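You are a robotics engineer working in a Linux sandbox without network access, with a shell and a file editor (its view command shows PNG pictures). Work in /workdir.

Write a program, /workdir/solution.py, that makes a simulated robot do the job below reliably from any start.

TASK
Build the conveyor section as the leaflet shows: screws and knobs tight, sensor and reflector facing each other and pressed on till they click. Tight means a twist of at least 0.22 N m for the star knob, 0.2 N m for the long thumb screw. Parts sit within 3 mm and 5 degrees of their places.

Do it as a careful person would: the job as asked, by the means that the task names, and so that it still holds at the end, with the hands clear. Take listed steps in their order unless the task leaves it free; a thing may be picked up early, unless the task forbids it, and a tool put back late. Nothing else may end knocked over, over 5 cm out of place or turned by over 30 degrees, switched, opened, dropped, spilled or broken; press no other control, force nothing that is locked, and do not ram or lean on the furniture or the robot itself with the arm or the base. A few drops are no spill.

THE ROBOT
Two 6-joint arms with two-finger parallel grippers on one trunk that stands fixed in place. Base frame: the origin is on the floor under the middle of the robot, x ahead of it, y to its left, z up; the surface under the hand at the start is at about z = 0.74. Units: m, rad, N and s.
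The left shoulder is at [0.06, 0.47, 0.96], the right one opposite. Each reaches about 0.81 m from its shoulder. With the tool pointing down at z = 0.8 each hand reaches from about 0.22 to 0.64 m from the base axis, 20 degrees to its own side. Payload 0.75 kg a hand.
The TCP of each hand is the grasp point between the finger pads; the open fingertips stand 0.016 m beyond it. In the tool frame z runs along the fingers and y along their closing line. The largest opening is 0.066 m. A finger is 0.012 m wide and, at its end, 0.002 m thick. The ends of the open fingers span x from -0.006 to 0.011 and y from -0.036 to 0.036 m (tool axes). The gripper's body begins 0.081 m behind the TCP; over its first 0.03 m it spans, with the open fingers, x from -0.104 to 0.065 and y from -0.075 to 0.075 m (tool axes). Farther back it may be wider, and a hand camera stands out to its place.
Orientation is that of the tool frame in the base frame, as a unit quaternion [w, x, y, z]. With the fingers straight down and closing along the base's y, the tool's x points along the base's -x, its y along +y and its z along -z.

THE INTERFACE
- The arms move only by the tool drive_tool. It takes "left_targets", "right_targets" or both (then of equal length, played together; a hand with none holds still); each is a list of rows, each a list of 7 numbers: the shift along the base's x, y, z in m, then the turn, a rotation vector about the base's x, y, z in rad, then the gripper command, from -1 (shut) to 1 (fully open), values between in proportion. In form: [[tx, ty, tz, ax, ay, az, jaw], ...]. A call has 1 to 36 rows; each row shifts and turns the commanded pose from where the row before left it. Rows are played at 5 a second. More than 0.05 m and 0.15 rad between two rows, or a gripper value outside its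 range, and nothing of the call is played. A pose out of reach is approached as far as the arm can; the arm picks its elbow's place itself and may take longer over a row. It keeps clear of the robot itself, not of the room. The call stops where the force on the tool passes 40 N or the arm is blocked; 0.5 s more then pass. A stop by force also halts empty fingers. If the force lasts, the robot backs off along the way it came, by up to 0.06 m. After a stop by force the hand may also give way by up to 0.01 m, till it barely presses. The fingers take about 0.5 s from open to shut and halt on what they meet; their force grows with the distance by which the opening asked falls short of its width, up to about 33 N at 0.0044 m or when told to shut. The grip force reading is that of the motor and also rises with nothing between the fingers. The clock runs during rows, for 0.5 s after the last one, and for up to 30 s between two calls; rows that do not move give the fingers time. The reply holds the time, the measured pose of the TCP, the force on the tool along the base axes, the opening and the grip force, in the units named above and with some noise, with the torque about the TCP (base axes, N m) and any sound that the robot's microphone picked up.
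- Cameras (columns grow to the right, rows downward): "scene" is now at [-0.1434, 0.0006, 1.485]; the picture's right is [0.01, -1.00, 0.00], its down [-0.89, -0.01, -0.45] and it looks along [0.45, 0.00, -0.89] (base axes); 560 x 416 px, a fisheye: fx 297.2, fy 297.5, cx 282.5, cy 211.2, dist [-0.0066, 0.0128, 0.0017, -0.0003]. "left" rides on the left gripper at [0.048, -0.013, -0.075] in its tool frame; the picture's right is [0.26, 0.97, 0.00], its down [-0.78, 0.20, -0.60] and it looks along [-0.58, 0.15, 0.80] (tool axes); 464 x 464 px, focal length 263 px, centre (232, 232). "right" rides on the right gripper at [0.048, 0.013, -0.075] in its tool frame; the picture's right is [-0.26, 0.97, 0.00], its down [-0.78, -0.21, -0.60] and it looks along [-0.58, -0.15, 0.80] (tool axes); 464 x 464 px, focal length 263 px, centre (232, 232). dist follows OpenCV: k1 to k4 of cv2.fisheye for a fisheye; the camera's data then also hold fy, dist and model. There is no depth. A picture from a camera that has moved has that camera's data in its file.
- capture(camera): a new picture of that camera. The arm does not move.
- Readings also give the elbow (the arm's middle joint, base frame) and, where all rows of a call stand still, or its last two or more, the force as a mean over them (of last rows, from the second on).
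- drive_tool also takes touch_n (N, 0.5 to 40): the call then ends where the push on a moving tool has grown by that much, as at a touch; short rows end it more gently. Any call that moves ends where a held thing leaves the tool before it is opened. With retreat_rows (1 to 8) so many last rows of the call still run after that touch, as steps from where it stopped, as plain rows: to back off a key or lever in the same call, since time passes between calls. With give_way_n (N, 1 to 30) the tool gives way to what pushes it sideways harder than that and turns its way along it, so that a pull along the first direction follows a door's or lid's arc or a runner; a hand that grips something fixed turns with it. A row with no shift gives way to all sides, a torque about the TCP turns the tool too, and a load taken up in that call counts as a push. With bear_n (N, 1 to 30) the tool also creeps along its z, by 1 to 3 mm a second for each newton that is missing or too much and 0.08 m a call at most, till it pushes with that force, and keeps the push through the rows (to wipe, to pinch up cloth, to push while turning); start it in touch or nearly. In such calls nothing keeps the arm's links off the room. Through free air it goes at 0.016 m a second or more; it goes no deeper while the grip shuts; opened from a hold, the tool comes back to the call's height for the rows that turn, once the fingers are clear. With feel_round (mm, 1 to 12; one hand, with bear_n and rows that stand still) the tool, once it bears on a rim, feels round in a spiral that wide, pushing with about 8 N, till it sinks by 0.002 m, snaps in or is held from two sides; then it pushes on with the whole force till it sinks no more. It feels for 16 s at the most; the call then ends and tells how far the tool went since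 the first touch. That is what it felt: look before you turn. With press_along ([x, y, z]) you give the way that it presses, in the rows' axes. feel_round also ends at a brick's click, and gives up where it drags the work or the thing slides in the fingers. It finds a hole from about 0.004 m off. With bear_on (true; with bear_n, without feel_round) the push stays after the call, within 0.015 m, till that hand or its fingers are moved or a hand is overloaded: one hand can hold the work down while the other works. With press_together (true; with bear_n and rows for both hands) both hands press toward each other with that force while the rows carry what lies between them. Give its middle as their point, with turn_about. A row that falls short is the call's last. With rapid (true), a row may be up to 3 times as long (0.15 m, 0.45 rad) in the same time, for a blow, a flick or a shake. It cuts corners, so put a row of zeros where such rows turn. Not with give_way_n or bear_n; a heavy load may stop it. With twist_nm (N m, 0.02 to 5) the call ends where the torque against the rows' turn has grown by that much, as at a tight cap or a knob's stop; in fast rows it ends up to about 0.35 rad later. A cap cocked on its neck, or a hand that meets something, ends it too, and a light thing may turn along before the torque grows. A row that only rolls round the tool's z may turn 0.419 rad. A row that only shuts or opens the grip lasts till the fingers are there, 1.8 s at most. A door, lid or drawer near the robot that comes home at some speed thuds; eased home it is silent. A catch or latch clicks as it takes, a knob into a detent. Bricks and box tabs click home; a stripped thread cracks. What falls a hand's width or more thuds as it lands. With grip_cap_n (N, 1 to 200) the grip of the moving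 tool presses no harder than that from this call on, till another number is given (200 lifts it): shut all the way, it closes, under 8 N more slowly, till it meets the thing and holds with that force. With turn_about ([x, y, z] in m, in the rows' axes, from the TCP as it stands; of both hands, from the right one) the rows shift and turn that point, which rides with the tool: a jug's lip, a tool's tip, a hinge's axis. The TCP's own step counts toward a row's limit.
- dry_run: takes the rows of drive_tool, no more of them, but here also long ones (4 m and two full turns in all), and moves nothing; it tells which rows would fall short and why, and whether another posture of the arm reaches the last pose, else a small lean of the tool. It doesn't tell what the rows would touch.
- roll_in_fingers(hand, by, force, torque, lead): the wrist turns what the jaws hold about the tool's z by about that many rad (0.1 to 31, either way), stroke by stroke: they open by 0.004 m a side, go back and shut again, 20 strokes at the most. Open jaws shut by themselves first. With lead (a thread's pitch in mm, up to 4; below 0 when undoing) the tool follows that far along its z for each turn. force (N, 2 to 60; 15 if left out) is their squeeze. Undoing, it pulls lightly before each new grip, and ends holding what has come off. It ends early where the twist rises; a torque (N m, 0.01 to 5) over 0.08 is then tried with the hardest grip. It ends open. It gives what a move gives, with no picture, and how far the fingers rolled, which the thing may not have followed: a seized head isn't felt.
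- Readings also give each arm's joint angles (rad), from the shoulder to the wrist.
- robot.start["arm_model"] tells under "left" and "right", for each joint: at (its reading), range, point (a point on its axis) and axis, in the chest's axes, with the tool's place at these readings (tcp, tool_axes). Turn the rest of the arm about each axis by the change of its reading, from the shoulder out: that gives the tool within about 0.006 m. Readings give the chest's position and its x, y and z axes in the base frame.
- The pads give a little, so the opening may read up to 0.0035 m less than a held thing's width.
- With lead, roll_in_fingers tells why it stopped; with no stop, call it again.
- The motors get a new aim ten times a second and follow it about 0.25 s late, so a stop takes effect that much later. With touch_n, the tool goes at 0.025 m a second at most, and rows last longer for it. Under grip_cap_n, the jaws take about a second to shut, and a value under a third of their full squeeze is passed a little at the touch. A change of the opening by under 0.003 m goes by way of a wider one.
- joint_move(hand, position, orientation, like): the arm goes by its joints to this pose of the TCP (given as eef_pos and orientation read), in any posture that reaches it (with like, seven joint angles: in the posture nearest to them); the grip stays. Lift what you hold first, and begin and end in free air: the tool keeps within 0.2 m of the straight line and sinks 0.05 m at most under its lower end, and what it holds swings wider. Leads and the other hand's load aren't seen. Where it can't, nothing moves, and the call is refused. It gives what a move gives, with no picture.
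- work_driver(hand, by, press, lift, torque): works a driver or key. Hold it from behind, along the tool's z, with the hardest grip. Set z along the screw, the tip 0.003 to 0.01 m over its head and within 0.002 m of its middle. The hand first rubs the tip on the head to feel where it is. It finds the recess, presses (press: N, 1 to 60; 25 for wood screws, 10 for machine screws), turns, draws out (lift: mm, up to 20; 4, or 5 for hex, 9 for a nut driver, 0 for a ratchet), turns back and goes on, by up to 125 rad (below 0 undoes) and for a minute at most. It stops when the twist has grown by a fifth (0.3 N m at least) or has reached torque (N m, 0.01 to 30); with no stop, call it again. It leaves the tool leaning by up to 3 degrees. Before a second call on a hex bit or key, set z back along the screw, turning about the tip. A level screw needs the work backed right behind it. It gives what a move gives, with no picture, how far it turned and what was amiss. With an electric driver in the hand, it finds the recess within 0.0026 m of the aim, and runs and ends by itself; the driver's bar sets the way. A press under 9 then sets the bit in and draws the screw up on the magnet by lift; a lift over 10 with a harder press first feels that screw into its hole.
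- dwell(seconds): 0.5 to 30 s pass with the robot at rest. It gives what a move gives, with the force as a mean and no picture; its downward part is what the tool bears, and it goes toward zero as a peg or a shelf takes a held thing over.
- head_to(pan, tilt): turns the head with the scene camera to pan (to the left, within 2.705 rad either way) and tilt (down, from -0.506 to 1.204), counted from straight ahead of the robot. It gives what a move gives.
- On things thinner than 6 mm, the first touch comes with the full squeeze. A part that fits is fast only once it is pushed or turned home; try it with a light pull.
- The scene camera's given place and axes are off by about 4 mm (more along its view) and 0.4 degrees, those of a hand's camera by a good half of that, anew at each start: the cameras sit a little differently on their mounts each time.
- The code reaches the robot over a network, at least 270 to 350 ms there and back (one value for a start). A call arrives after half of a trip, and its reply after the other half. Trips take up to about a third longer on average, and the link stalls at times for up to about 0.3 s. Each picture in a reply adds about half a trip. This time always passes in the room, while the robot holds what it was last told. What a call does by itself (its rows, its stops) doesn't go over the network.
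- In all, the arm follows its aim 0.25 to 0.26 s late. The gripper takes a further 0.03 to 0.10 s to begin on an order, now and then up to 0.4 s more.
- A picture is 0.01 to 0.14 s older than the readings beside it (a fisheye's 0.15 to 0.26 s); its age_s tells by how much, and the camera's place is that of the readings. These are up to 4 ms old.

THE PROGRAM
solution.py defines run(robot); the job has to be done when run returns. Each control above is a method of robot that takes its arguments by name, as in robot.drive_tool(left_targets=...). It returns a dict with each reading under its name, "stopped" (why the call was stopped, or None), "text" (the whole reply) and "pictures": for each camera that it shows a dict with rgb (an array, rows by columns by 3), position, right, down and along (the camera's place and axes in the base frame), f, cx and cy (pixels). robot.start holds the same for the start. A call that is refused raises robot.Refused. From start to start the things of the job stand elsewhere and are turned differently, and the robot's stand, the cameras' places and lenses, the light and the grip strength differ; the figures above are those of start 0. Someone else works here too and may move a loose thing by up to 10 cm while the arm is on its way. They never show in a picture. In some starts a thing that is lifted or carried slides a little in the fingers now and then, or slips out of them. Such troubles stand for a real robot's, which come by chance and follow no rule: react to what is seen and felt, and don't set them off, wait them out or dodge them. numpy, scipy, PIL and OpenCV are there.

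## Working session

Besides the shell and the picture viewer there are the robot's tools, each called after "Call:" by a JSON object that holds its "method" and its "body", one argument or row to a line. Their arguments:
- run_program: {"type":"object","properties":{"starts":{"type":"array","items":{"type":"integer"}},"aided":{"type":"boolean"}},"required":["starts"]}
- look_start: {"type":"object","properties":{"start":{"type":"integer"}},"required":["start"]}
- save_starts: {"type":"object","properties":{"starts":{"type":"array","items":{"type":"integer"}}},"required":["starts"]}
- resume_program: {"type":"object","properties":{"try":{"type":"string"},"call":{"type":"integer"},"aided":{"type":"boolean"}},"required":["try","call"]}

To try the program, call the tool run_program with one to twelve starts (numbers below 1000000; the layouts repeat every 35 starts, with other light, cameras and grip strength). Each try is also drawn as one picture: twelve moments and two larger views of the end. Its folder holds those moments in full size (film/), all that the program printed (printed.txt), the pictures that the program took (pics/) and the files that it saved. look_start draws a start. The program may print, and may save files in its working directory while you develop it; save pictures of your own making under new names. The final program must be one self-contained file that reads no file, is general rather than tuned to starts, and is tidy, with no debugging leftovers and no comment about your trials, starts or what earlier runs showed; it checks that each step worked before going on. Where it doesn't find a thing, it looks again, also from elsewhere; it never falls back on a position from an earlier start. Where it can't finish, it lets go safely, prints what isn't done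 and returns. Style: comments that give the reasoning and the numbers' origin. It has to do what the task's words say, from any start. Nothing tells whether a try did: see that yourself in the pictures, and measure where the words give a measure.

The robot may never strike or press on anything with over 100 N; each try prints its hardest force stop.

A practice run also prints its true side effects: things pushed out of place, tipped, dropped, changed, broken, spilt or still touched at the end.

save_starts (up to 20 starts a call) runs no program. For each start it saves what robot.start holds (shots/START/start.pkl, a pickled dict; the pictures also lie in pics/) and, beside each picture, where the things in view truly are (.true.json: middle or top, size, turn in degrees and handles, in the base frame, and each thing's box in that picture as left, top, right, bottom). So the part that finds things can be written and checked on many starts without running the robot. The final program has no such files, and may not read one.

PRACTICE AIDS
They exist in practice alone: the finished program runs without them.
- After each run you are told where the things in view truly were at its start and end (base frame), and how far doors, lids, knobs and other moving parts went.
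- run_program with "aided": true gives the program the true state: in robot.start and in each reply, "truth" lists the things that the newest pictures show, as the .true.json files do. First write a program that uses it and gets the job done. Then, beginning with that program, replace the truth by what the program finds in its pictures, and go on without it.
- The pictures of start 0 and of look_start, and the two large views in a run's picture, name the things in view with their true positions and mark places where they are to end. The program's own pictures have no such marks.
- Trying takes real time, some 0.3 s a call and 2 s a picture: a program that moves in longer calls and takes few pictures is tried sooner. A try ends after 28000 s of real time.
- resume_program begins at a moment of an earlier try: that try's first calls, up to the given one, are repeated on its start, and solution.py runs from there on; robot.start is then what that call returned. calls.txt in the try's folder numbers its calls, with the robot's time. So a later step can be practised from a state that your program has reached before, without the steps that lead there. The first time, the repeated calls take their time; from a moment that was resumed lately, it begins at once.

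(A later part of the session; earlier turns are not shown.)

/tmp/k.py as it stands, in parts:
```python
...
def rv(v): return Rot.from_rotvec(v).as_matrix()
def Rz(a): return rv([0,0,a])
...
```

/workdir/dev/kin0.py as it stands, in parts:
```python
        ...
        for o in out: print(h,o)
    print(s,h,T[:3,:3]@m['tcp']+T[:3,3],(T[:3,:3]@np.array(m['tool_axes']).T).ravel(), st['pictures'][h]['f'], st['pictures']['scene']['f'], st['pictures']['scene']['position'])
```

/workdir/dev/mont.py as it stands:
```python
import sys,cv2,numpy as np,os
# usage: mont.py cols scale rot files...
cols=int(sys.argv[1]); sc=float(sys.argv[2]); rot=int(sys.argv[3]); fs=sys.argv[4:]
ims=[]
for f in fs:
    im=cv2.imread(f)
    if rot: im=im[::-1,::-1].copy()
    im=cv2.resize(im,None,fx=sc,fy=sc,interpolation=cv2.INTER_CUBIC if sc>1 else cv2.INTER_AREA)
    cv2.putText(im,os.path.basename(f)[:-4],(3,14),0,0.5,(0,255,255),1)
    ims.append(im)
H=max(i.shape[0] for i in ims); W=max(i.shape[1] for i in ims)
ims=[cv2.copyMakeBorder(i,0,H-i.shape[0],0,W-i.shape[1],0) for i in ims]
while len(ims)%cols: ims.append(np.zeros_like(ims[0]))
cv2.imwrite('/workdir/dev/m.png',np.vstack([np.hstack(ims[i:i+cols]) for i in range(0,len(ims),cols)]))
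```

```bash
cd /workdir; ls -la --time-style=full-iso runs/*/log.pkl runs/*/solution.py
```

```text
-rw-r--r-- 1 agent agent  6539449 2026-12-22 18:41:32.469882377 +0000 runs/004_start0/log.pkl
-rw-r--r-- 1 agent agent     2217 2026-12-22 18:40:46.723704137 +0000 runs/004_start0/solution.py
-rw-r--r-- 1 agent agent 12324431 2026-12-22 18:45:36.961891313 +0000 runs/005_start0/log.pkl
-rw-r--r-- 1 agent agent     3565 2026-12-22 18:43:37.639552079 +0000 runs/005_start0/solution.py
-rw-r--r-- 1 agent agent  5348291 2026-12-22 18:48:06.101896764 +0000 runs/006_start0/log.pkl
-rw-r--r-- 1 agent agent     2883 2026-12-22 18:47:06.990092021 +0000 runs/006_start0/solution.py
-rw-r--r-- 1 agent agent 12462937 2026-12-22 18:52:34.245906564 +0000 runs/007_start0/log.pkl
-rw-r--r-- 1 agent agent     3869 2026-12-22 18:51:14.132704140 +0000 runs/007_start0/solution.py
-rw-r--r-- 1 agent agent 12462831 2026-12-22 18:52:40.045906776 +0000 runs/007_start1/log.pkl
-rw-r--r-- 1 agent agent     3869 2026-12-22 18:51:14.787691901 +0000 runs/007_start1/solution.py
-rw-r--r-- 1 agent agent 12462910 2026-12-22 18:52:35.745906619 +0000 runs/007_start3/log.pkl
-rw-r--r-- 1 agent agent     3869 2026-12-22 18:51:14.707113376 +0000 runs/007_start3/solution.py
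-rw-r--r-- 1 agent agent 12462835 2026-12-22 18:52:41.221906819 +0000 runs/007_start7/log.pkl
-rw-r--r-- 1 agent agent     3869 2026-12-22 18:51:15.796214151 +0000 runs/007_start7/solution.py
```

```bash
cd /workdir; cat > dev/crop.py <<'E'
import sys,cv2,numpy as np
# crop.py file x0 y0 w h scale [file ...]  draws pixel ticks
a=sys.argv[1:]; ims=[]
while a:
    f,x0,y0,w,h,sc=a[0],*map(int,a[1:6]); a=a[6:]
    im=cv2.imread(f)[y0:y0+h,x0:x0+w]
    im=cv2.resize(im,None,fx=sc,fy=sc,interpolation=cv2.INTER_CUBIC)
    for x in range((x0+19)//20*20,x0+w,20):
        X=int((x-x0+0.5)*sc); cv2.line(im,(X,0),(X,8),(0,255,255),1); cv2.putText(im,str(x),(X-12,20),0,0.4,(0,255,255),1)
        for y in range((y0+19)//20*20,y0+h,20): cv2.circle(im,(X,int((y-y0+0.5)*sc)),1,(0,0,255),-1)
    for y in range((y0+19)//20*20,y0+h,20):
        Y=int((y-y0+0.5)*sc); cv2.line(im,(0,Y),(8,Y),(0,255,255),1); cv2.putText(im,str(y),(10,Y+4),0,0.4,(0,255,255),1)
    ims.append(im)
H=max(i.shape[0] for i in ims)
cv2.imwrite('/workdir/dev/m.png',np.hstack([cv2.copyMakeBorder(i,0,H-i.shape[0],0,4,0) for i in ims]))
E
cd runs/007_start3/pics; python3 /workdir/dev/mont.py 4 0.8 0 $(ls *left.png | tail -n 8) $(ls *right.png | tail -n 4)
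```

```text
(no output)
```

View /workdir/dev/m.png

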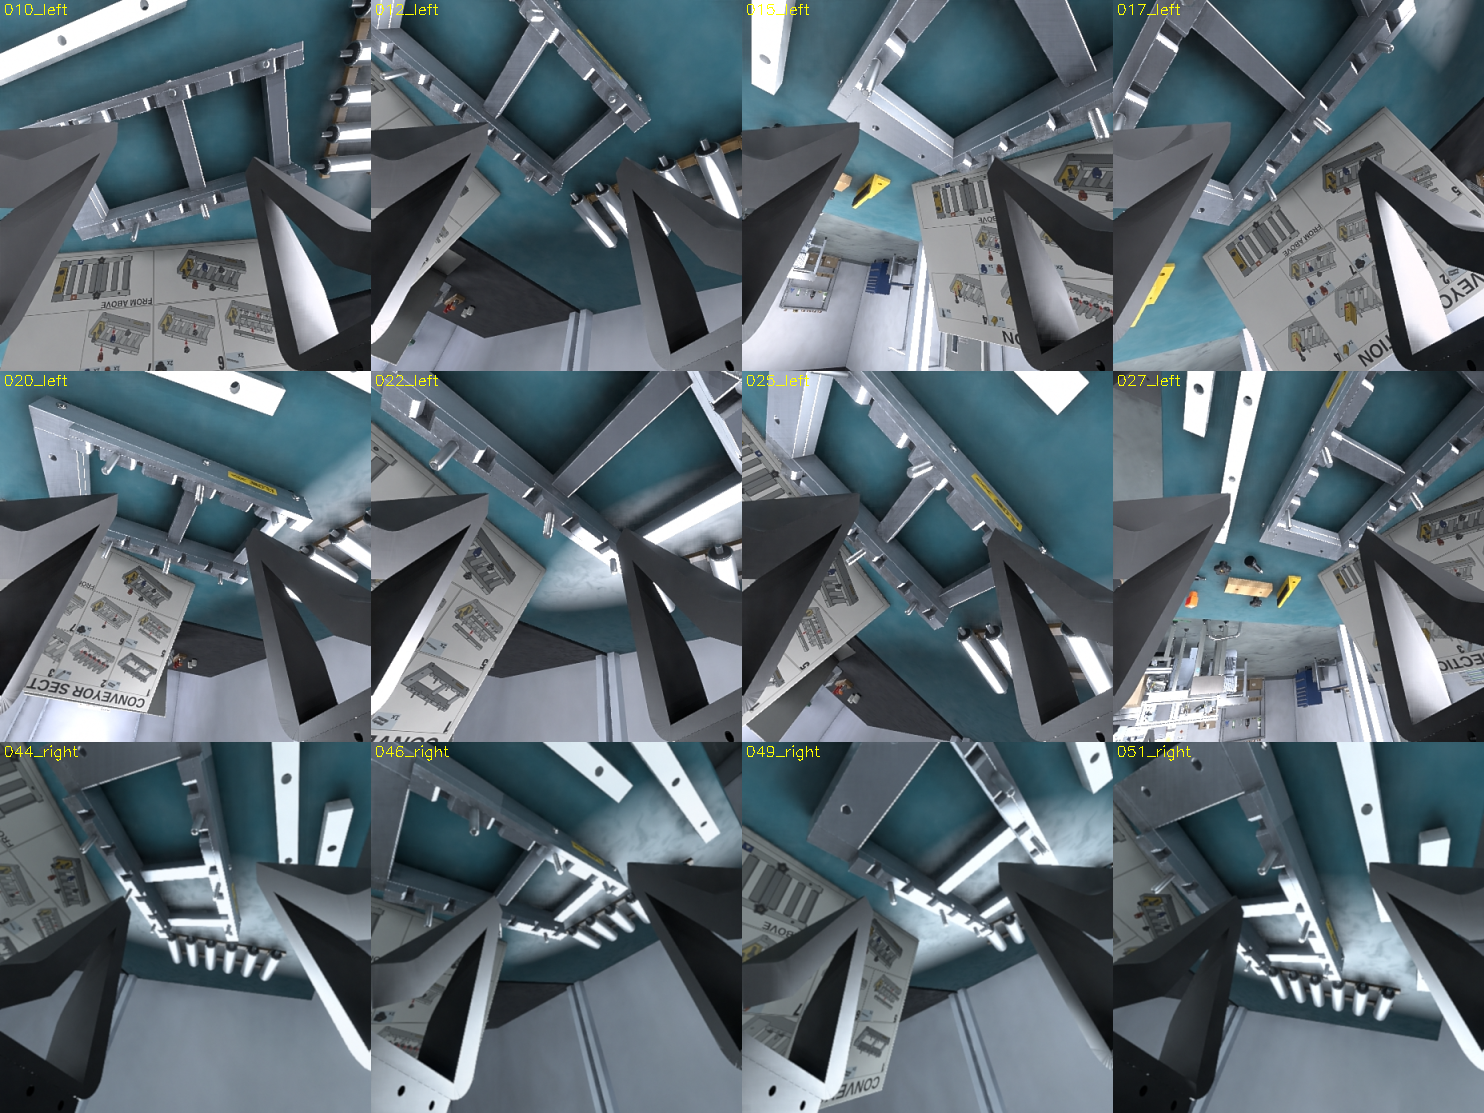

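```bash
cd /workdir; python3 dev/crop.py runs/006_start0/pics/010_left.png 40 300 220 164 4 runs/004_start0/pics/015_left.png 140 30 250 260 3
```

```text
(no output)
```

View /workdir/dev/m.png

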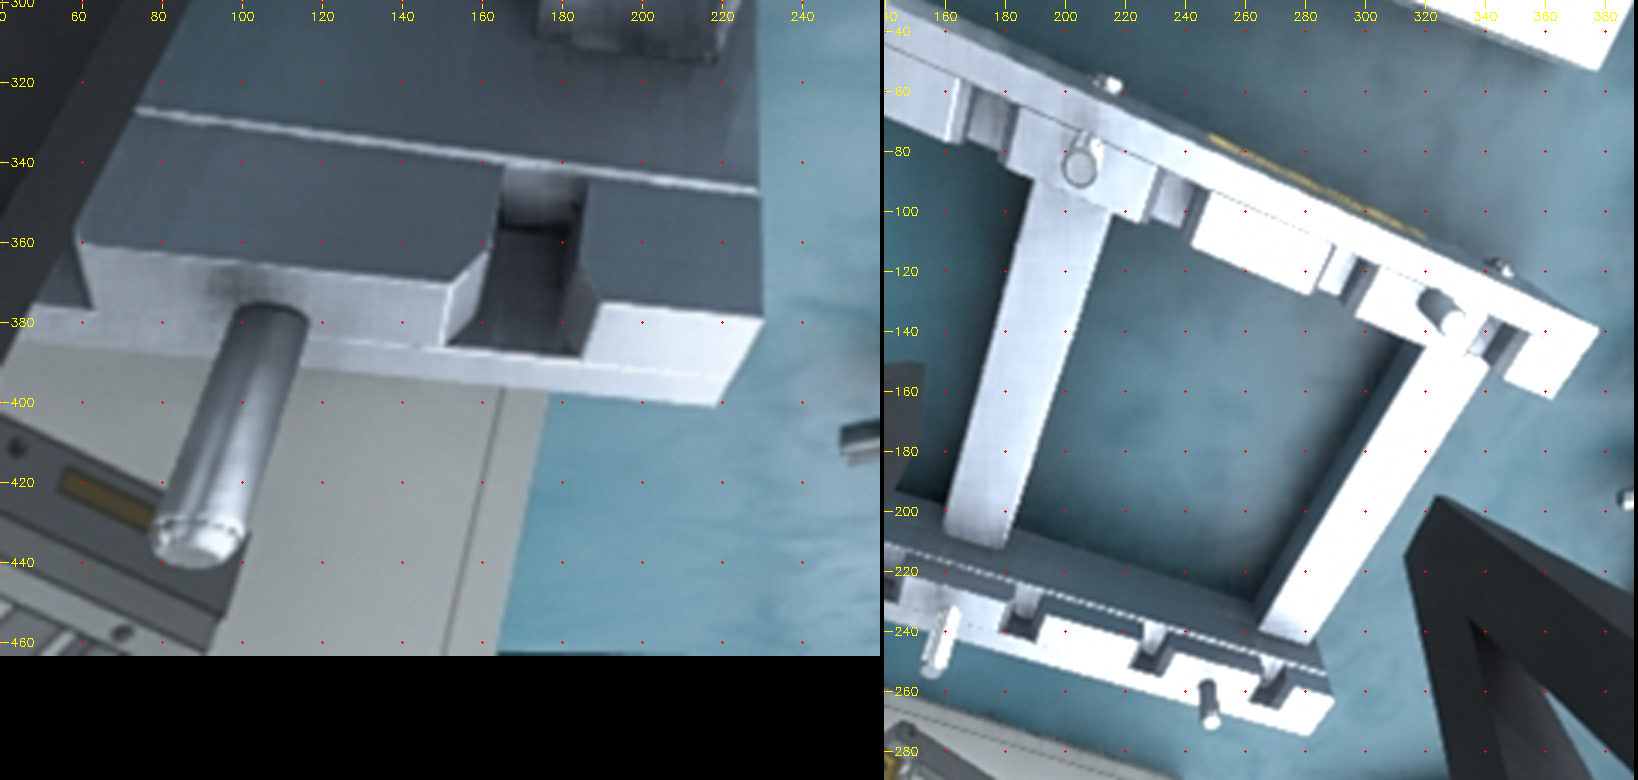

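```bash
cd /workdir; cat > dev/vis0.py <<'E'
def T4(R=np.eye(3),p=(0,0,0)):
    T=np.eye(4); T[:3,:3]=R; T[:3,3]=p; return T
def inv(T): return T4(T[:3,:3].T,-T[:3,:3].T@T[:3,3])
def app(T,P): return np.asarray(P)@T[:3,:3].T+T[:3,3]
def unit(v):
    v=np.asarray(v,float); return v/np.maximum(np.linalg.norm(v,axis=-1,keepdims=True),1e-12)
class Shape:
    def __init__(s,step=0.004):
        s.step=step; s.P=[]; s.D=[]; s.boxes=[]; s.cyls=[]; s.tag=[]; s.n=0
    def line(s,a,b,n=None):
        a=np.array(a,float)/1000;b=np.array(b,float)/1000
        n=n or max(1,int(round(np.linalg.norm(b-a)/s.step)))
        for t in (np.arange(n)+0.5)/n:
            s.P.append(a+(b-a)*t); s.D.append(unit(b-a))
    def path(s,pts):
        for a,b in zip(pts[:-1],pts[1:]): s.line(a,b)
    def ring(s,c,r,n=12):
        for a in np.arange(n)*2*np.pi/n:
            s.P.append((np.array(c)+[r*np.cos(a),r*np.sin(a),0])/1000); s.D.append(np.array([-np.sin(a),np.cos(a),0]))
    def box(s,a,b): s.boxes.append((np.minimum(a,b)/1000,np.maximum(a,b)/1000))
    def cyl(s,x,y,z0,z1,r,n=None): s.cyls.append((x/1000,y/1000,z0/1000,z1/1000,r/1000,n or max(2,int(round((z1-z0)/1000/s.step)))))
    def done(s):
        s.P=np.array(s.P).reshape(-1,3); s.D=np.array(s.D).reshape(-1,3); return s
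    def samples(s,eye):
        P=[s.P];D=[s.D]
        for x,y,z0,z1,r,n in s.cyls:
            d=eye[:2]-[x,y]; L=np.linalg.norm(d); a0=np.arctan2(d[1],d[0]); da=np.arccos(min(r/max(L,1e-9),1))
            z=z0+(np.arange(n)+0.5)/n*(z1-z0)
            for a in (a0-da,a0+da):
                P.append(np.c_[np.full(n,x+r*np.cos(a)),np.full(n,y+r*np.sin(a)),z]); D.append(np.tile([0,0,1.],(n,1)))
        return np.vstack(P),np.vstack(D)
    def hidden(s,P,eye,m=0.0004):
        d=eye-P; d=np.where(np.abs(d)<1e-9,1e-9,d); hid=np.zeros(len(P),bool)
        if s.boxes:
            lo=np.array([b[0] for b in s.boxes])+m; hi=np.array([b[1] for b in s.boxes])-m
            t0=(lo[None]-P[:,None])/d[:,None]; t1=(hi[None]-P[:,None])/d[:,None]
            a=np.minimum(t0,t1).max(2); b=np.maximum(t0,t1).min(2)
            hid|=((np.maximum(a,0)<np.minimum(b,1))).any(1)
        if s.cyls:
            C=np.array(s.cyls); ox=P[:,0:1]-C[:,0]; oy=P[:,1:2]-C[:,1]
            A=(d[:,0:1]**2+d[:,1:2]**2); Bq=ox*d[:,0:1]+oy*d[:,1:2]; Cq=ox**2+oy**2-(C[:,4]-m)**2
            disc=Bq**2-A*Cq; sq=np.sqrt(np.maximum(disc,0))
            tz0=(C[:,2]+m-P[:,2:3])/d[:,2:3]; tz1=(C[:,3]-m-P[:,2:3])/d[:,2:3]
            a=np.maximum(np.maximum((-Bq-sq)/A,np.minimum(tz0,tz1)),0); b=np.minimum(np.minimum((-Bq+sq)/A,np.maximum(tz0,tz1)),1)
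            hid|=((disc>0)&(a<b)).any(1)
        return hid
class View:
    def __init__(s,pic):
        s.rgb=pic['rgb']; s.f=pic['f']; s.fy=pic.get('fy',s.f); s.c=np.array([pic['cx'],pic['cy']])-0.5; s.dist=pic.get('dist')
        R=np.c_[pic['right'],pic['down'],pic['along']]; U,_,V=np.linalg.svd(R); s.T=T4(U@V,pic['position'])
        s.h,s.w=s.rgb.shape[:2]; s.mask=np.zeros((s.h,s.w),np.uint8)
        g=np.sqrt(s.rgb.astype(np.float32)/255+0.01)
        g=cv2.GaussianBlur(g,(0,0),0.7)
        s.gx=cv2.Sobel(g,-1,1,0,scale=1/8); s.gy=cv2.Sobel(g,-1,0,1,scale=1/8)
    def px(s,P):
        z=np.maximum(P[...,2:],1e-3)
        if s.dist is None: return P[...,:2]/z*s.f+s.c
        r=np.maximum(np.linalg.norm(P[...,:2],axis=-1,keepdims=True),1e-9); t=np.arctan2(r,P[...,2:]); k=s.dist
        return P[...,:2]/r*t*(1+k[0]*t**2+k[1]*t**4+k[2]*t**6+k[3]*t**8)*[s.f,s.fy]+s.c
    def free(s,x):
        i=np.round(x).astype(int); ok=(i[:,0]>1)&(i[:,0]<s.w-2)&(i[:,1]>1)&(i[:,1]<s.h-2)
        ok[ok]=s.mask[i[ok,1],i[ok,0]]==0
        return ok
    def edges(s,shape,Tcm):
        eye=inv(Tcm)[:3,3]; P,D=shape.samples(eye); Pc=app(Tcm,P); x=s.px(Pc)
        idx=np.flatnonzero(s.free(x)&(Pc[:,2]>0.02)); idx=idx[~shape.hidden(P[idx],eye)]
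        t=unit(s.px(Pc[idx]+1e-4*D[idx]@Tcm[:3,:3].T)-x[idx])
        return idx,P[idx],x[idx],np.c_[-t[:,1],t[:,0]]
    def profile(s,x,n,L,dt=0.5):
        o=np.arange(-L,L+1e-6,dt,dtype=np.float32); t=np.c_[n[:,1],-n[:,0]]; gx=0;gy=0
        for k in (-1.2,0,1.2):
            X=((x+k*t)[:,None]+n[:,None]*o[None,:,None]).astype(np.float32)
            gx=gx+cv2.remap(s.gx,X,None,cv2.INTER_LINEAR); gy=gy+cv2.remap(s.gy,X,None,cv2.INTER_LINEAR)
        gn=np.linalg.norm(gx*n[:,0,None,None]+gy*n[:,1,None,None],axis=2)/3
        gt=np.linalg.norm(gx*t[:,0,None,None]+gy*t[:,1,None,None],axis=2)/3
        g=np.maximum(gn-gt,0)
        return o,g
    def match(s,x,n,L):
        o,g=s.profile(x,n,L+1)
        pk=(g[:,1:-1]>g[:,:-2])&(g[:,1:-1]>=g[:,2:])
        q=g[:,1:-1]**2/(g[:,1:-1]**2+0.02**2)*pk
        k=np.argmax(q*np.exp(-0.5*(o[1:-1]/(0.6*L))**2),1); r=np.arange(len(x))
        a,b,c=g[r,k],g[r,k+1],g[r,k+2]
        return o[k+1]+0.25*(a-c)/np.minimum(a-2*b+c,-1e-9)*(q[r,k]>0),q[r,k]
def twist(d): return T4(rv(d[3:]),d[:3])
def refine(v,shape,Tcm,Ls=(6,4,3,2,1.5,1.5),prior=(0.01,0.05)):
    T0=Tcm
    for L in Ls:
        idx,P,x,n=v.edges(shape,Tcm)
        if len(idx)<10: return Tcm,0,0
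        off,w=v.match(x,n,L); Pc=app(Tcm,P)
        Jp=np.stack([((v.px(Pc+1e-5*e)-x)*n).sum(1)/1e-5 for e in np.eye(3)],1)
        J=np.c_[Jp,np.cross(Pc,Jp)]
        E=T0@inv(Tcm); e0=np.r_[E[:3,3],Rot.from_matrix(E[:3,:3]).as_rotvec()]
        W0=np.diag(1/np.repeat(prior,3)**2)*L*L; d=np.zeros(6)
        for _ in range(4):
            r=off-J@d; ww=w/(1+(r/(0.4*L))**2)
            d=np.linalg.solve((J.T*ww)@J+W0,(J.T*ww)@off+W0@e0)
        Tcm=twist(d)@Tcm
    return Tcm,float(np.mean(w*np.exp(-0.5*((off-J@d)/0.8)**2))),len(idx)
def coarse(v,shape,Tcm,span=30,rolls=(-4,-2,0,2,4),top=4):
    if not hasattr(v,'maps'):
        M=[]
        for a in np.arange(8)*np.pi/8:
            gn=np.linalg.norm(v.gx*np.cos(a)+v.gy*np.sin(a),axis=2); gt=np.linalg.norm(-v.gx*np.sin(a)+v.gy*np.cos(a),axis=2)
            g=np.maximum(gn-1.5*gt,0); g=g*g/(g*g+0.02**2); g=cv2.GaussianBlur(g.astype(np.float32),(0,0),2.0); g[v.mask>0]=g[v.mask==0].mean()
            M.append(g)
        v.maps=np.array(M)
    idx,P,x,n=v.edges(shape,Tcm); sel=slice(None,None,max(1,len(idx)//250)); P=P[sel]; n=n[sel]
    Pc=app(Tcm,P); a=np.arange(-span,span+1,3)/v.f
    W=np.array([[i,j,np.radians(r)] for i in a for j in a for r in rolls]); Rs=Rot.from_rotvec(W).as_matrix()
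    X=np.round(v.px(np.einsum('kij,nj->kni',Rs,Pc))).astype(int)
    o=np.round(np.arctan2(n[:,1],n[:,0])/(np.pi/8)).astype(int)%8
    sc=v.maps[o[None],np.clip(X[...,1],0,v.h-1),np.clip(X[...,0],0,v.w-1)].mean(1)
    out=[]
    for _ in range(top):
        k=np.argmax(sc); out.append(T4(Rs[k])@Tcm); sc[np.linalg.norm((W-W[k])[:,:2],axis=1)<7/v.f]=-1
    return out
def draw(v,shape,Tcm,sc=2,im=None,col=(0,0,255)):
    if im is None: im=cv2.resize(v.rgb[...,::-1],None,fx=sc,fy=sc,interpolation=cv2.INTER_CUBIC)
    idx,P,x,n=v.edges(shape,Tcm)
    for p in x: cv2.circle(im,tuple(np.round((p+0.5)*sc-0.5).astype(int)),1 if sc>2 else 0,col,-1)
    return im
FP=dict(u0=-173,u1=173,ut=119,vo=84,vi=62,vs=79,zt=52,zs=40,zb=6,s0=-152,sp=50,sw=4.5,sc=8,zc=46,pv=73,p1=-127,p2=-27,p3=73,pz1=72,pz2=88,pz3=88,pr=4,pr2=4,
        ca=-152,cb=-27,cw=10,cz=28,cz0=8,eu=123,ez=40,hu=150,hv=35,hr=4)
def frame_shape(q):
    g=type('G',(),q); s=Shape(0.005)
    for m in (-1,1):
        vo,vi,vs=m*g.vo,m*g.vi,m*g.vs
        s.box([g.u0,vi,g.zb],[g.u1,vo,g.zs]); s.box([g.u0,vs,g.zs-2],[g.ut,vo,g.zt])
        L=lambda a,b,n: s.line(a,b,n)
        L([g.u0,vo,g.zt],[g.ut,vo,g.zt],50); L([g.u0,vo,g.zb],[g.u1,vo,g.zb],30); L([g.u0,vi,g.zb],[g.eu,vi,g.zb],30)
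        L([g.ut,vo,g.zs],[g.u1,vo,g.zs],10)
        for u in (g.u0,g.ut):
            L([u,vi,g.zt],[u,vo,g.zt],5)
        for w in (vi,vo):
            L([g.u0,w,g.zb],[g.u0,w,g.zt],8); L([g.ut,w,g.zs],[g.ut,w,g.zt],3)
        L([g.u1,vo,g.zb],[g.u1,vo,g.zs],6)
        prev=g.u0; pb=g.u0
        for k in range(6):
            u=g.s0+k*g.sp
            L([prev,vi,g.zt],[u-g.sc,vi,g.zt],3 if k==0 else 7); s.box([prev,vi,g.zs-2],[u-g.sc,vo,g.zt]); s.box([pb,vi,g.zs-2],[u-g.sw,vo,g.zc]); prev=u+g.sc; pb=u+g.sw
            L([u-g.sc,vs,g.zt],[u+g.sc,vs,g.zt],3); L([u-g.sw,vi,g.zs],[u+g.sw,vi,g.zs],2)
            for e in (-1,1):
                L([u+e*g.sc,vi,g.zt],[u+e*g.sc,vs,g.zt],4); L([u+e*g.sw,vi,g.zc],[u+e*g.sw,vs,g.zc],3)
                L([u+e*g.sc,vi,g.zt],[u+e*g.sw,vi,g.zc],2); L([u+e*g.sw,vi,g.zs],[u+e*g.sw,vi,g.zc],1)
        L([prev,vi,g.zt],[g.ut,vi,g.zt],3); s.box([prev,vi,g.zs-2],[g.ut,vo,g.zt])
        for u,z,r in ((g.p1,g.pz1,g.pr),(g.p2,g.pz2,g.pr2),(g.p3,g.pz3,g.pr)):
            s.cyl(u,m*g.pv,g.zt,z-0.8,r,6); s.ring([u,m*g.pv,z-0.5],r-0.3,8)
        s.ring([g.hu,m*g.hv,g.ez],g.hr)
    for u in (g.ca,g.cb):
        s.box([u-g.cw,-g.vi,g.cz0],[u+g.cw,g.vi,g.cz])
        for e in (-1,1):
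            s.line([u+e*g.cw,-g.vi,g.cz],[u+e*g.cw,g.vi,g.cz],24); s.line([u+e*g.cw,-g.vi,g.cz0],[u+e*g.cw,g.vi,g.cz0],12)
    s.box([g.eu,-g.vi-1,g.cz0],[g.u1,g.vi+1,g.ez])
    s.line([g.eu,-g.vi,g.ez],[g.eu,g.vi,g.ez],24); s.line([g.u1,-g.vo,g.ez],[g.u1,g.vo,g.ez],32)
    return s.done()
E
cat > dev/f1.py <<'E'
import json,glob
def loadpic(f):
    p=json.load(open(f[:-4]+'.json')); p['rgb']=cv2.imread(f)[...,::-1].copy(); return p
def fmask(v,h):
    if h=='left': pl=[[(0,140),(160,140),(162,175),(0,440)],[(300,190),(330,185),(464,245),(464,464),(350,464),(305,250)]]
    else: pl=[[(464,140),(304,140),(302,175),(464,440)],[(164,190),(134,185),(0,245),(0,464),(114,464),(159,250)]]
    for p in pl: cv2.fillPoly(v.mask,[np.array(p)],1)
TR={0:(0.506,0.044,-96),1:(0.5,-0.008,-90),3:(0.504,0.14,-92),7:(0.569,0.083,89)}
if __name__=='__main__':
  S=frame_shape(FP); ims=[]
  for f in ['runs/004_start0/pics/015_left.png','runs/006_start0/pics/007_left.png','runs/005_start0/pics/012_right.png','runs/005_start0/pics/014_right.png']:
    v=View(loadpic(f)); fmask(v,f[:-4].split('_')[-1]); t=TR[0]
    Tw=T4(Rz(np.radians(t[2])),[t[0],t[1],0.74]); T0=inv(v.T)@Tw
    res=[refine(v,S,T) for T in coarse(v,S,T0)]; T,sc,n=max(res,key=lambda r:r[1])
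    E=Tw@inv(T); print([round(r[1],2) for r in res],n,(E[:3,3]-v.T[:3,3])*1000,np.degrees(Rot.from_matrix(E[:3,:3]@v.T[:3,:3].T).as_rotvec()))
    im=draw(v,S,T0,col=(0,255,0)); ims.append(draw(v,S,T,im=im)[:750])
  cv2.imwrite('dev/m.png',np.vstack([np.hstack(ims[:2]),np.hstack(ims[2:])]))
E
cat dev/base.py dev/kin.py dev/vis0.py dev/f1.py > /tmp/k.py; time python3 /tmp/k.py
```

```text
[0.4, 0.29, 0.3, 0.2] 607 [ 4.9567 -2.953  -2.5379] [ 2.3211 -0.5628  0.4829]
[0.3, 0.26, 0.2, 0.29] 153 [ 2.5616 -1.2061 -7.6748] [-0.6618  0.1831  1.6932]
[0.41, 0.32, 0.3, 0.36] 420 [-7.7731 11.0542 -4.9213] [-3.1871 -2.6906  0.1435]
[0.46, 0.31, 0.28, 0.34] 503 [-8.4418  3.9555  7.6861] [-2.7231  0.6454  0.92  ]
real	0m1.736s
user	0m1.729s
sys	0m0.143s
```

View /workdir/dev/m.png

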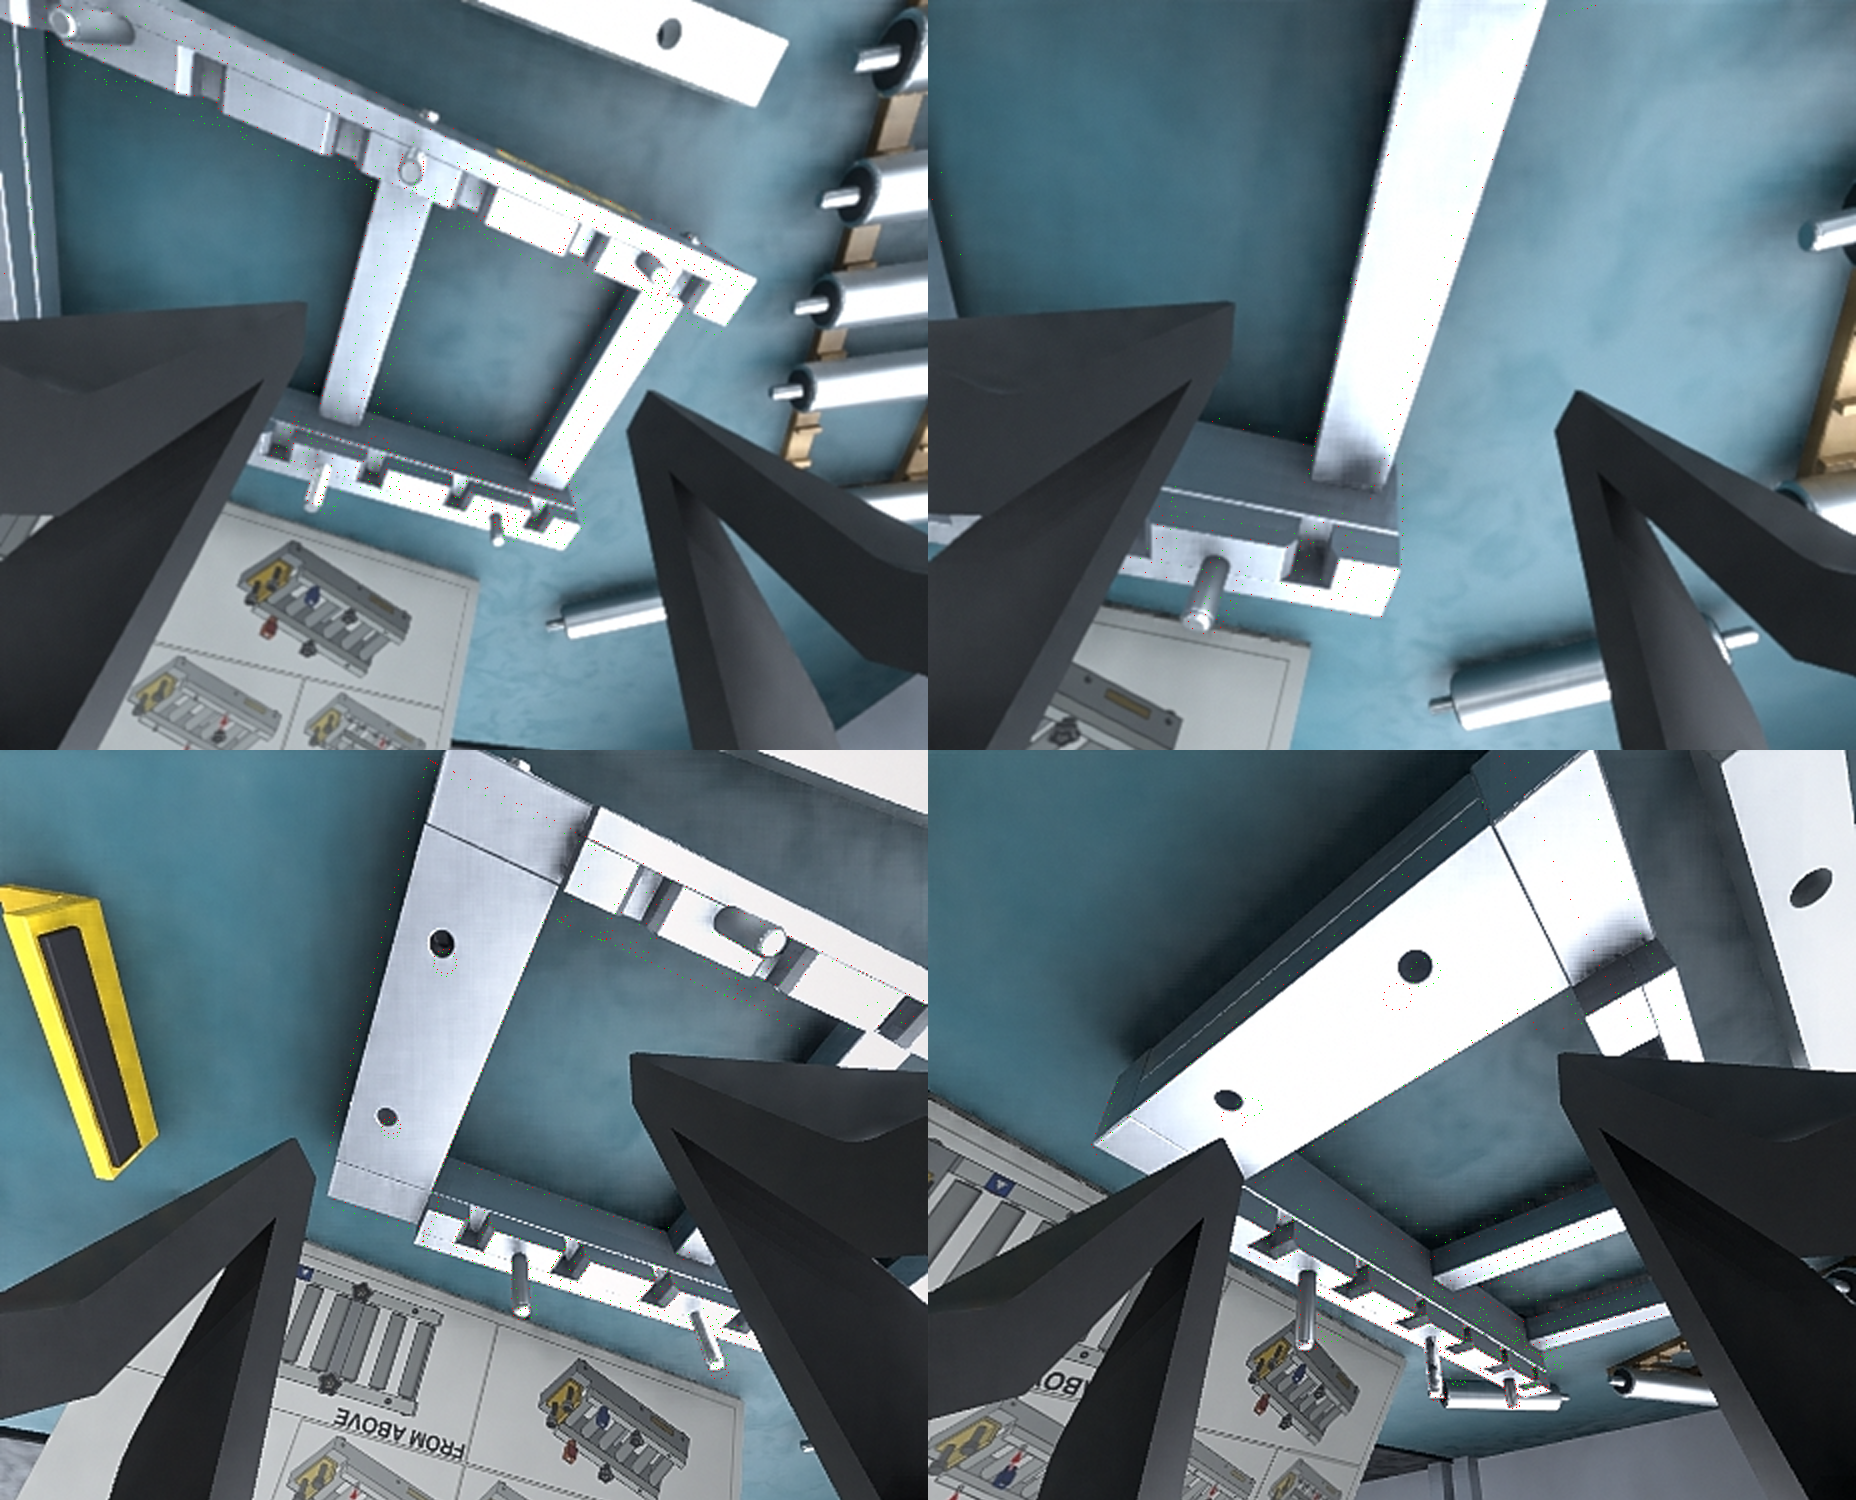

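```bash
cd /workdir; sed -i 's/1 if sc>2 else 0,col,-1)/1,col,-1)/' dev/vis0.py; sed -i "s/^if __name__=='__main__':/if 0:/" dev/f1.py; cat > dev/f2.py <<'E'
files=[(f,0) for f in ['runs/004_start0/pics/%s_left.png'%k for k in ('015','017','020')]+['runs/006_start0/pics/%s_left.png'%k for k in ('005',)]+['runs/005_start0/pics/%s_right.png'%k for k in ('012','014','017','019')]]
for s in TR:
    files+=[(f,s) for f in sorted(glob.glob(f'runs/007_start{s}/pics/*t.png')) if '/000_' not in f]
q=dict(FP); q.update(hv=40,pv=74,vo=85,zt=54,pz1=74,pz2=90,pz3=90,sc=7,zc=48)
S=frame_shape(q); data=[]
for f,s in files:
    v=View(loadpic(f)); fmask(v,f[:-4].split('_')[-1]); t=TR[s]
    Tw=T4(Rz(np.radians(t[2])),[t[0],t[1],0.74]); T0=inv(v.T)@Tw
    res=[refine(v,S,T) for T in coarse(v,S,T0)]; T,sc,n=max(res,key=lambda r:r[1]); del v.maps
    data.append([v,T,sc,f,s,Tw])
print(np.round([d[2] for d in data],2))
names=[k for k in q if k not in('u0','u1','pz2')]
for it,L in enumerate([5,4,4,3,3,3,2,2,2,1.5,1.5]):
    S=frame_shape(q); Ss=[frame_shape({**q,k:q[k]+0.01}) for k in names]
    H=np.eye(len(names))*0.5; b=np.zeros(len(names)); thr=np.percentile([d[2] for d in data],30)
    for d in data:
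        v=d[0]; d[1],d[2],_=refine(v,S,d[1],Ls=(L+2,L,L),prior=(0.05,0.2)); T=d[1]
        if d[2]<thr: continue
        idx,P,x,n=v.edges(S,T); off,w=v.match(x,n,L); Pc=app(T,P); eye=inv(T)[:3,3]
        Jp=np.stack([((v.px(Pc+1e-5*e)-x)*n).sum(1)/1e-5 for e in np.eye(3)],1); J=np.c_[Jp,np.cross(Pc,Jp)]
        K=np.stack([((v.px(app(T,s2.samples(eye)[0][idx]))-x)*n).sum(1)/0.01 for s2 in Ss],1)
        ww=w/(1+(off/(0.5*L))**2); A=np.linalg.inv((J.T*ww)@J+1e-3*np.eye(6)); Bm=(K.T*ww)@J
        H+=(K.T*ww)@K-Bm@A@Bm.T; b+=(K.T*ww)@off-Bm@A@((J.T*ww)@off)
    dq=np.linalg.solve(H,b)
    for k,x in zip(names,dq): q[k]+=x*1.3
    print(it,round(np.mean([d[2] for d in data]),3))
print({k:round(float(x),2) for k,x in q.items()}); print(np.round([d[2] for d in data],2))
pickle.dump((q,[d[1:] for d in data]),open('dev/f2.pkl','wb'))
ims=[draw(data[i][0],S,data[i][1])[:700] for i in (0,4,5,6)]
cv2.imwrite('dev/m.png',np.vstack([np.hstack(ims[:2]),np.hstack(ims[2:])]))
E
cat dev/base.py dev/kin.py dev/vis0.py dev/f1.py dev/f2.py > /tmp/k.py; time python3 /tmp/k.py
```

```text
[0.39 0.42 0.4  0.35 0.42 0.49 0.36 0.38 0.43 0.51 0.39 0.38 0.38 0.41 0.43 0.38 0.42 0.44 0.38 0.47 0.44 0.52 0.3  0.44 0.37 0.4  0.45 0.4  0.35 0.4  0.42
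 0.37 0.52 0.41 0.46 0.32 0.34 0.46 0.37 0.43 0.27 0.38 0.29 0.4  0.47 0.46 0.45 0.38 0.45 0.47 0.46 0.47 0.52 0.49 0.4  0.4  0.45 0.34 0.4  0.44 0.4  0.41
 0.43 0.46 0.45 0.43 0.43 0.45 0.47 0.42 0.45 0.41 0.53 0.41 0.47 0.37 0.42 0.44 0.38 0.47]
0 0.394
1 0.517
2 0.569
3 0.613
4 0.65
5 0.667
6 0.679
7 0.685
8 0.687
9 0.687
10 0.687
{'u0': -173.0, 'u1': 173.0, 'ut': 126.78, 'vo': 87.92, 'vi': 65.64, 'vs': 79.89, 'zt': 58.06, 'zs': 43.23, 'zb': 9.36, 's0': -148.08, 'sp': 50.01, 'sw': 4.72, 'sc': 7.46, 'zc': 53.98, 'pv': 76.87, 'p1': -123.0, 'p2': -22.63, 'p3': 76.95, 'pz1': 78.58, 'pz2': 90.0, 'pz3': 92.32, 'pr': 3.72, 'pr2': 3.53, 'ca': -155.06, 'cb': -23.1, 'cw': 12.04, 'cz': 27.54, 'cz0': 10.87, 'eu': 126.93, 'ez': 43.94, 'hu': 156.88, 'hv': 35.91, 'hr': 4.03}
[0.75 0.81 0.8  0.82 0.41 0.82 0.85 0.78 0.75 0.76 0.74 0.73 0.34 0.76 0.68 0.73 0.78 0.83 0.41 0.81 0.82 0.85 0.8  0.8  0.82 0.82 0.54 0.54 0.56 0.61 0.56
 0.6  0.61 0.55 0.57 0.62 0.63 0.63 0.6  0.6  0.63 0.6  0.65 0.58 0.72 0.71 0.69 0.7  0.72 0.66 0.75 0.65 0.71 0.66 0.63 0.63 0.58 0.39 0.62 0.61 0.67 0.62
 0.75 0.75 0.73 0.8  0.77 0.7  0.78 0.76 0.75 0.84 0.81 0.81 0.81 0.44 0.76 0.78 0.44 0.81]
real	0m47.917s
user	0m46.777s
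sys	0m1.267s
```

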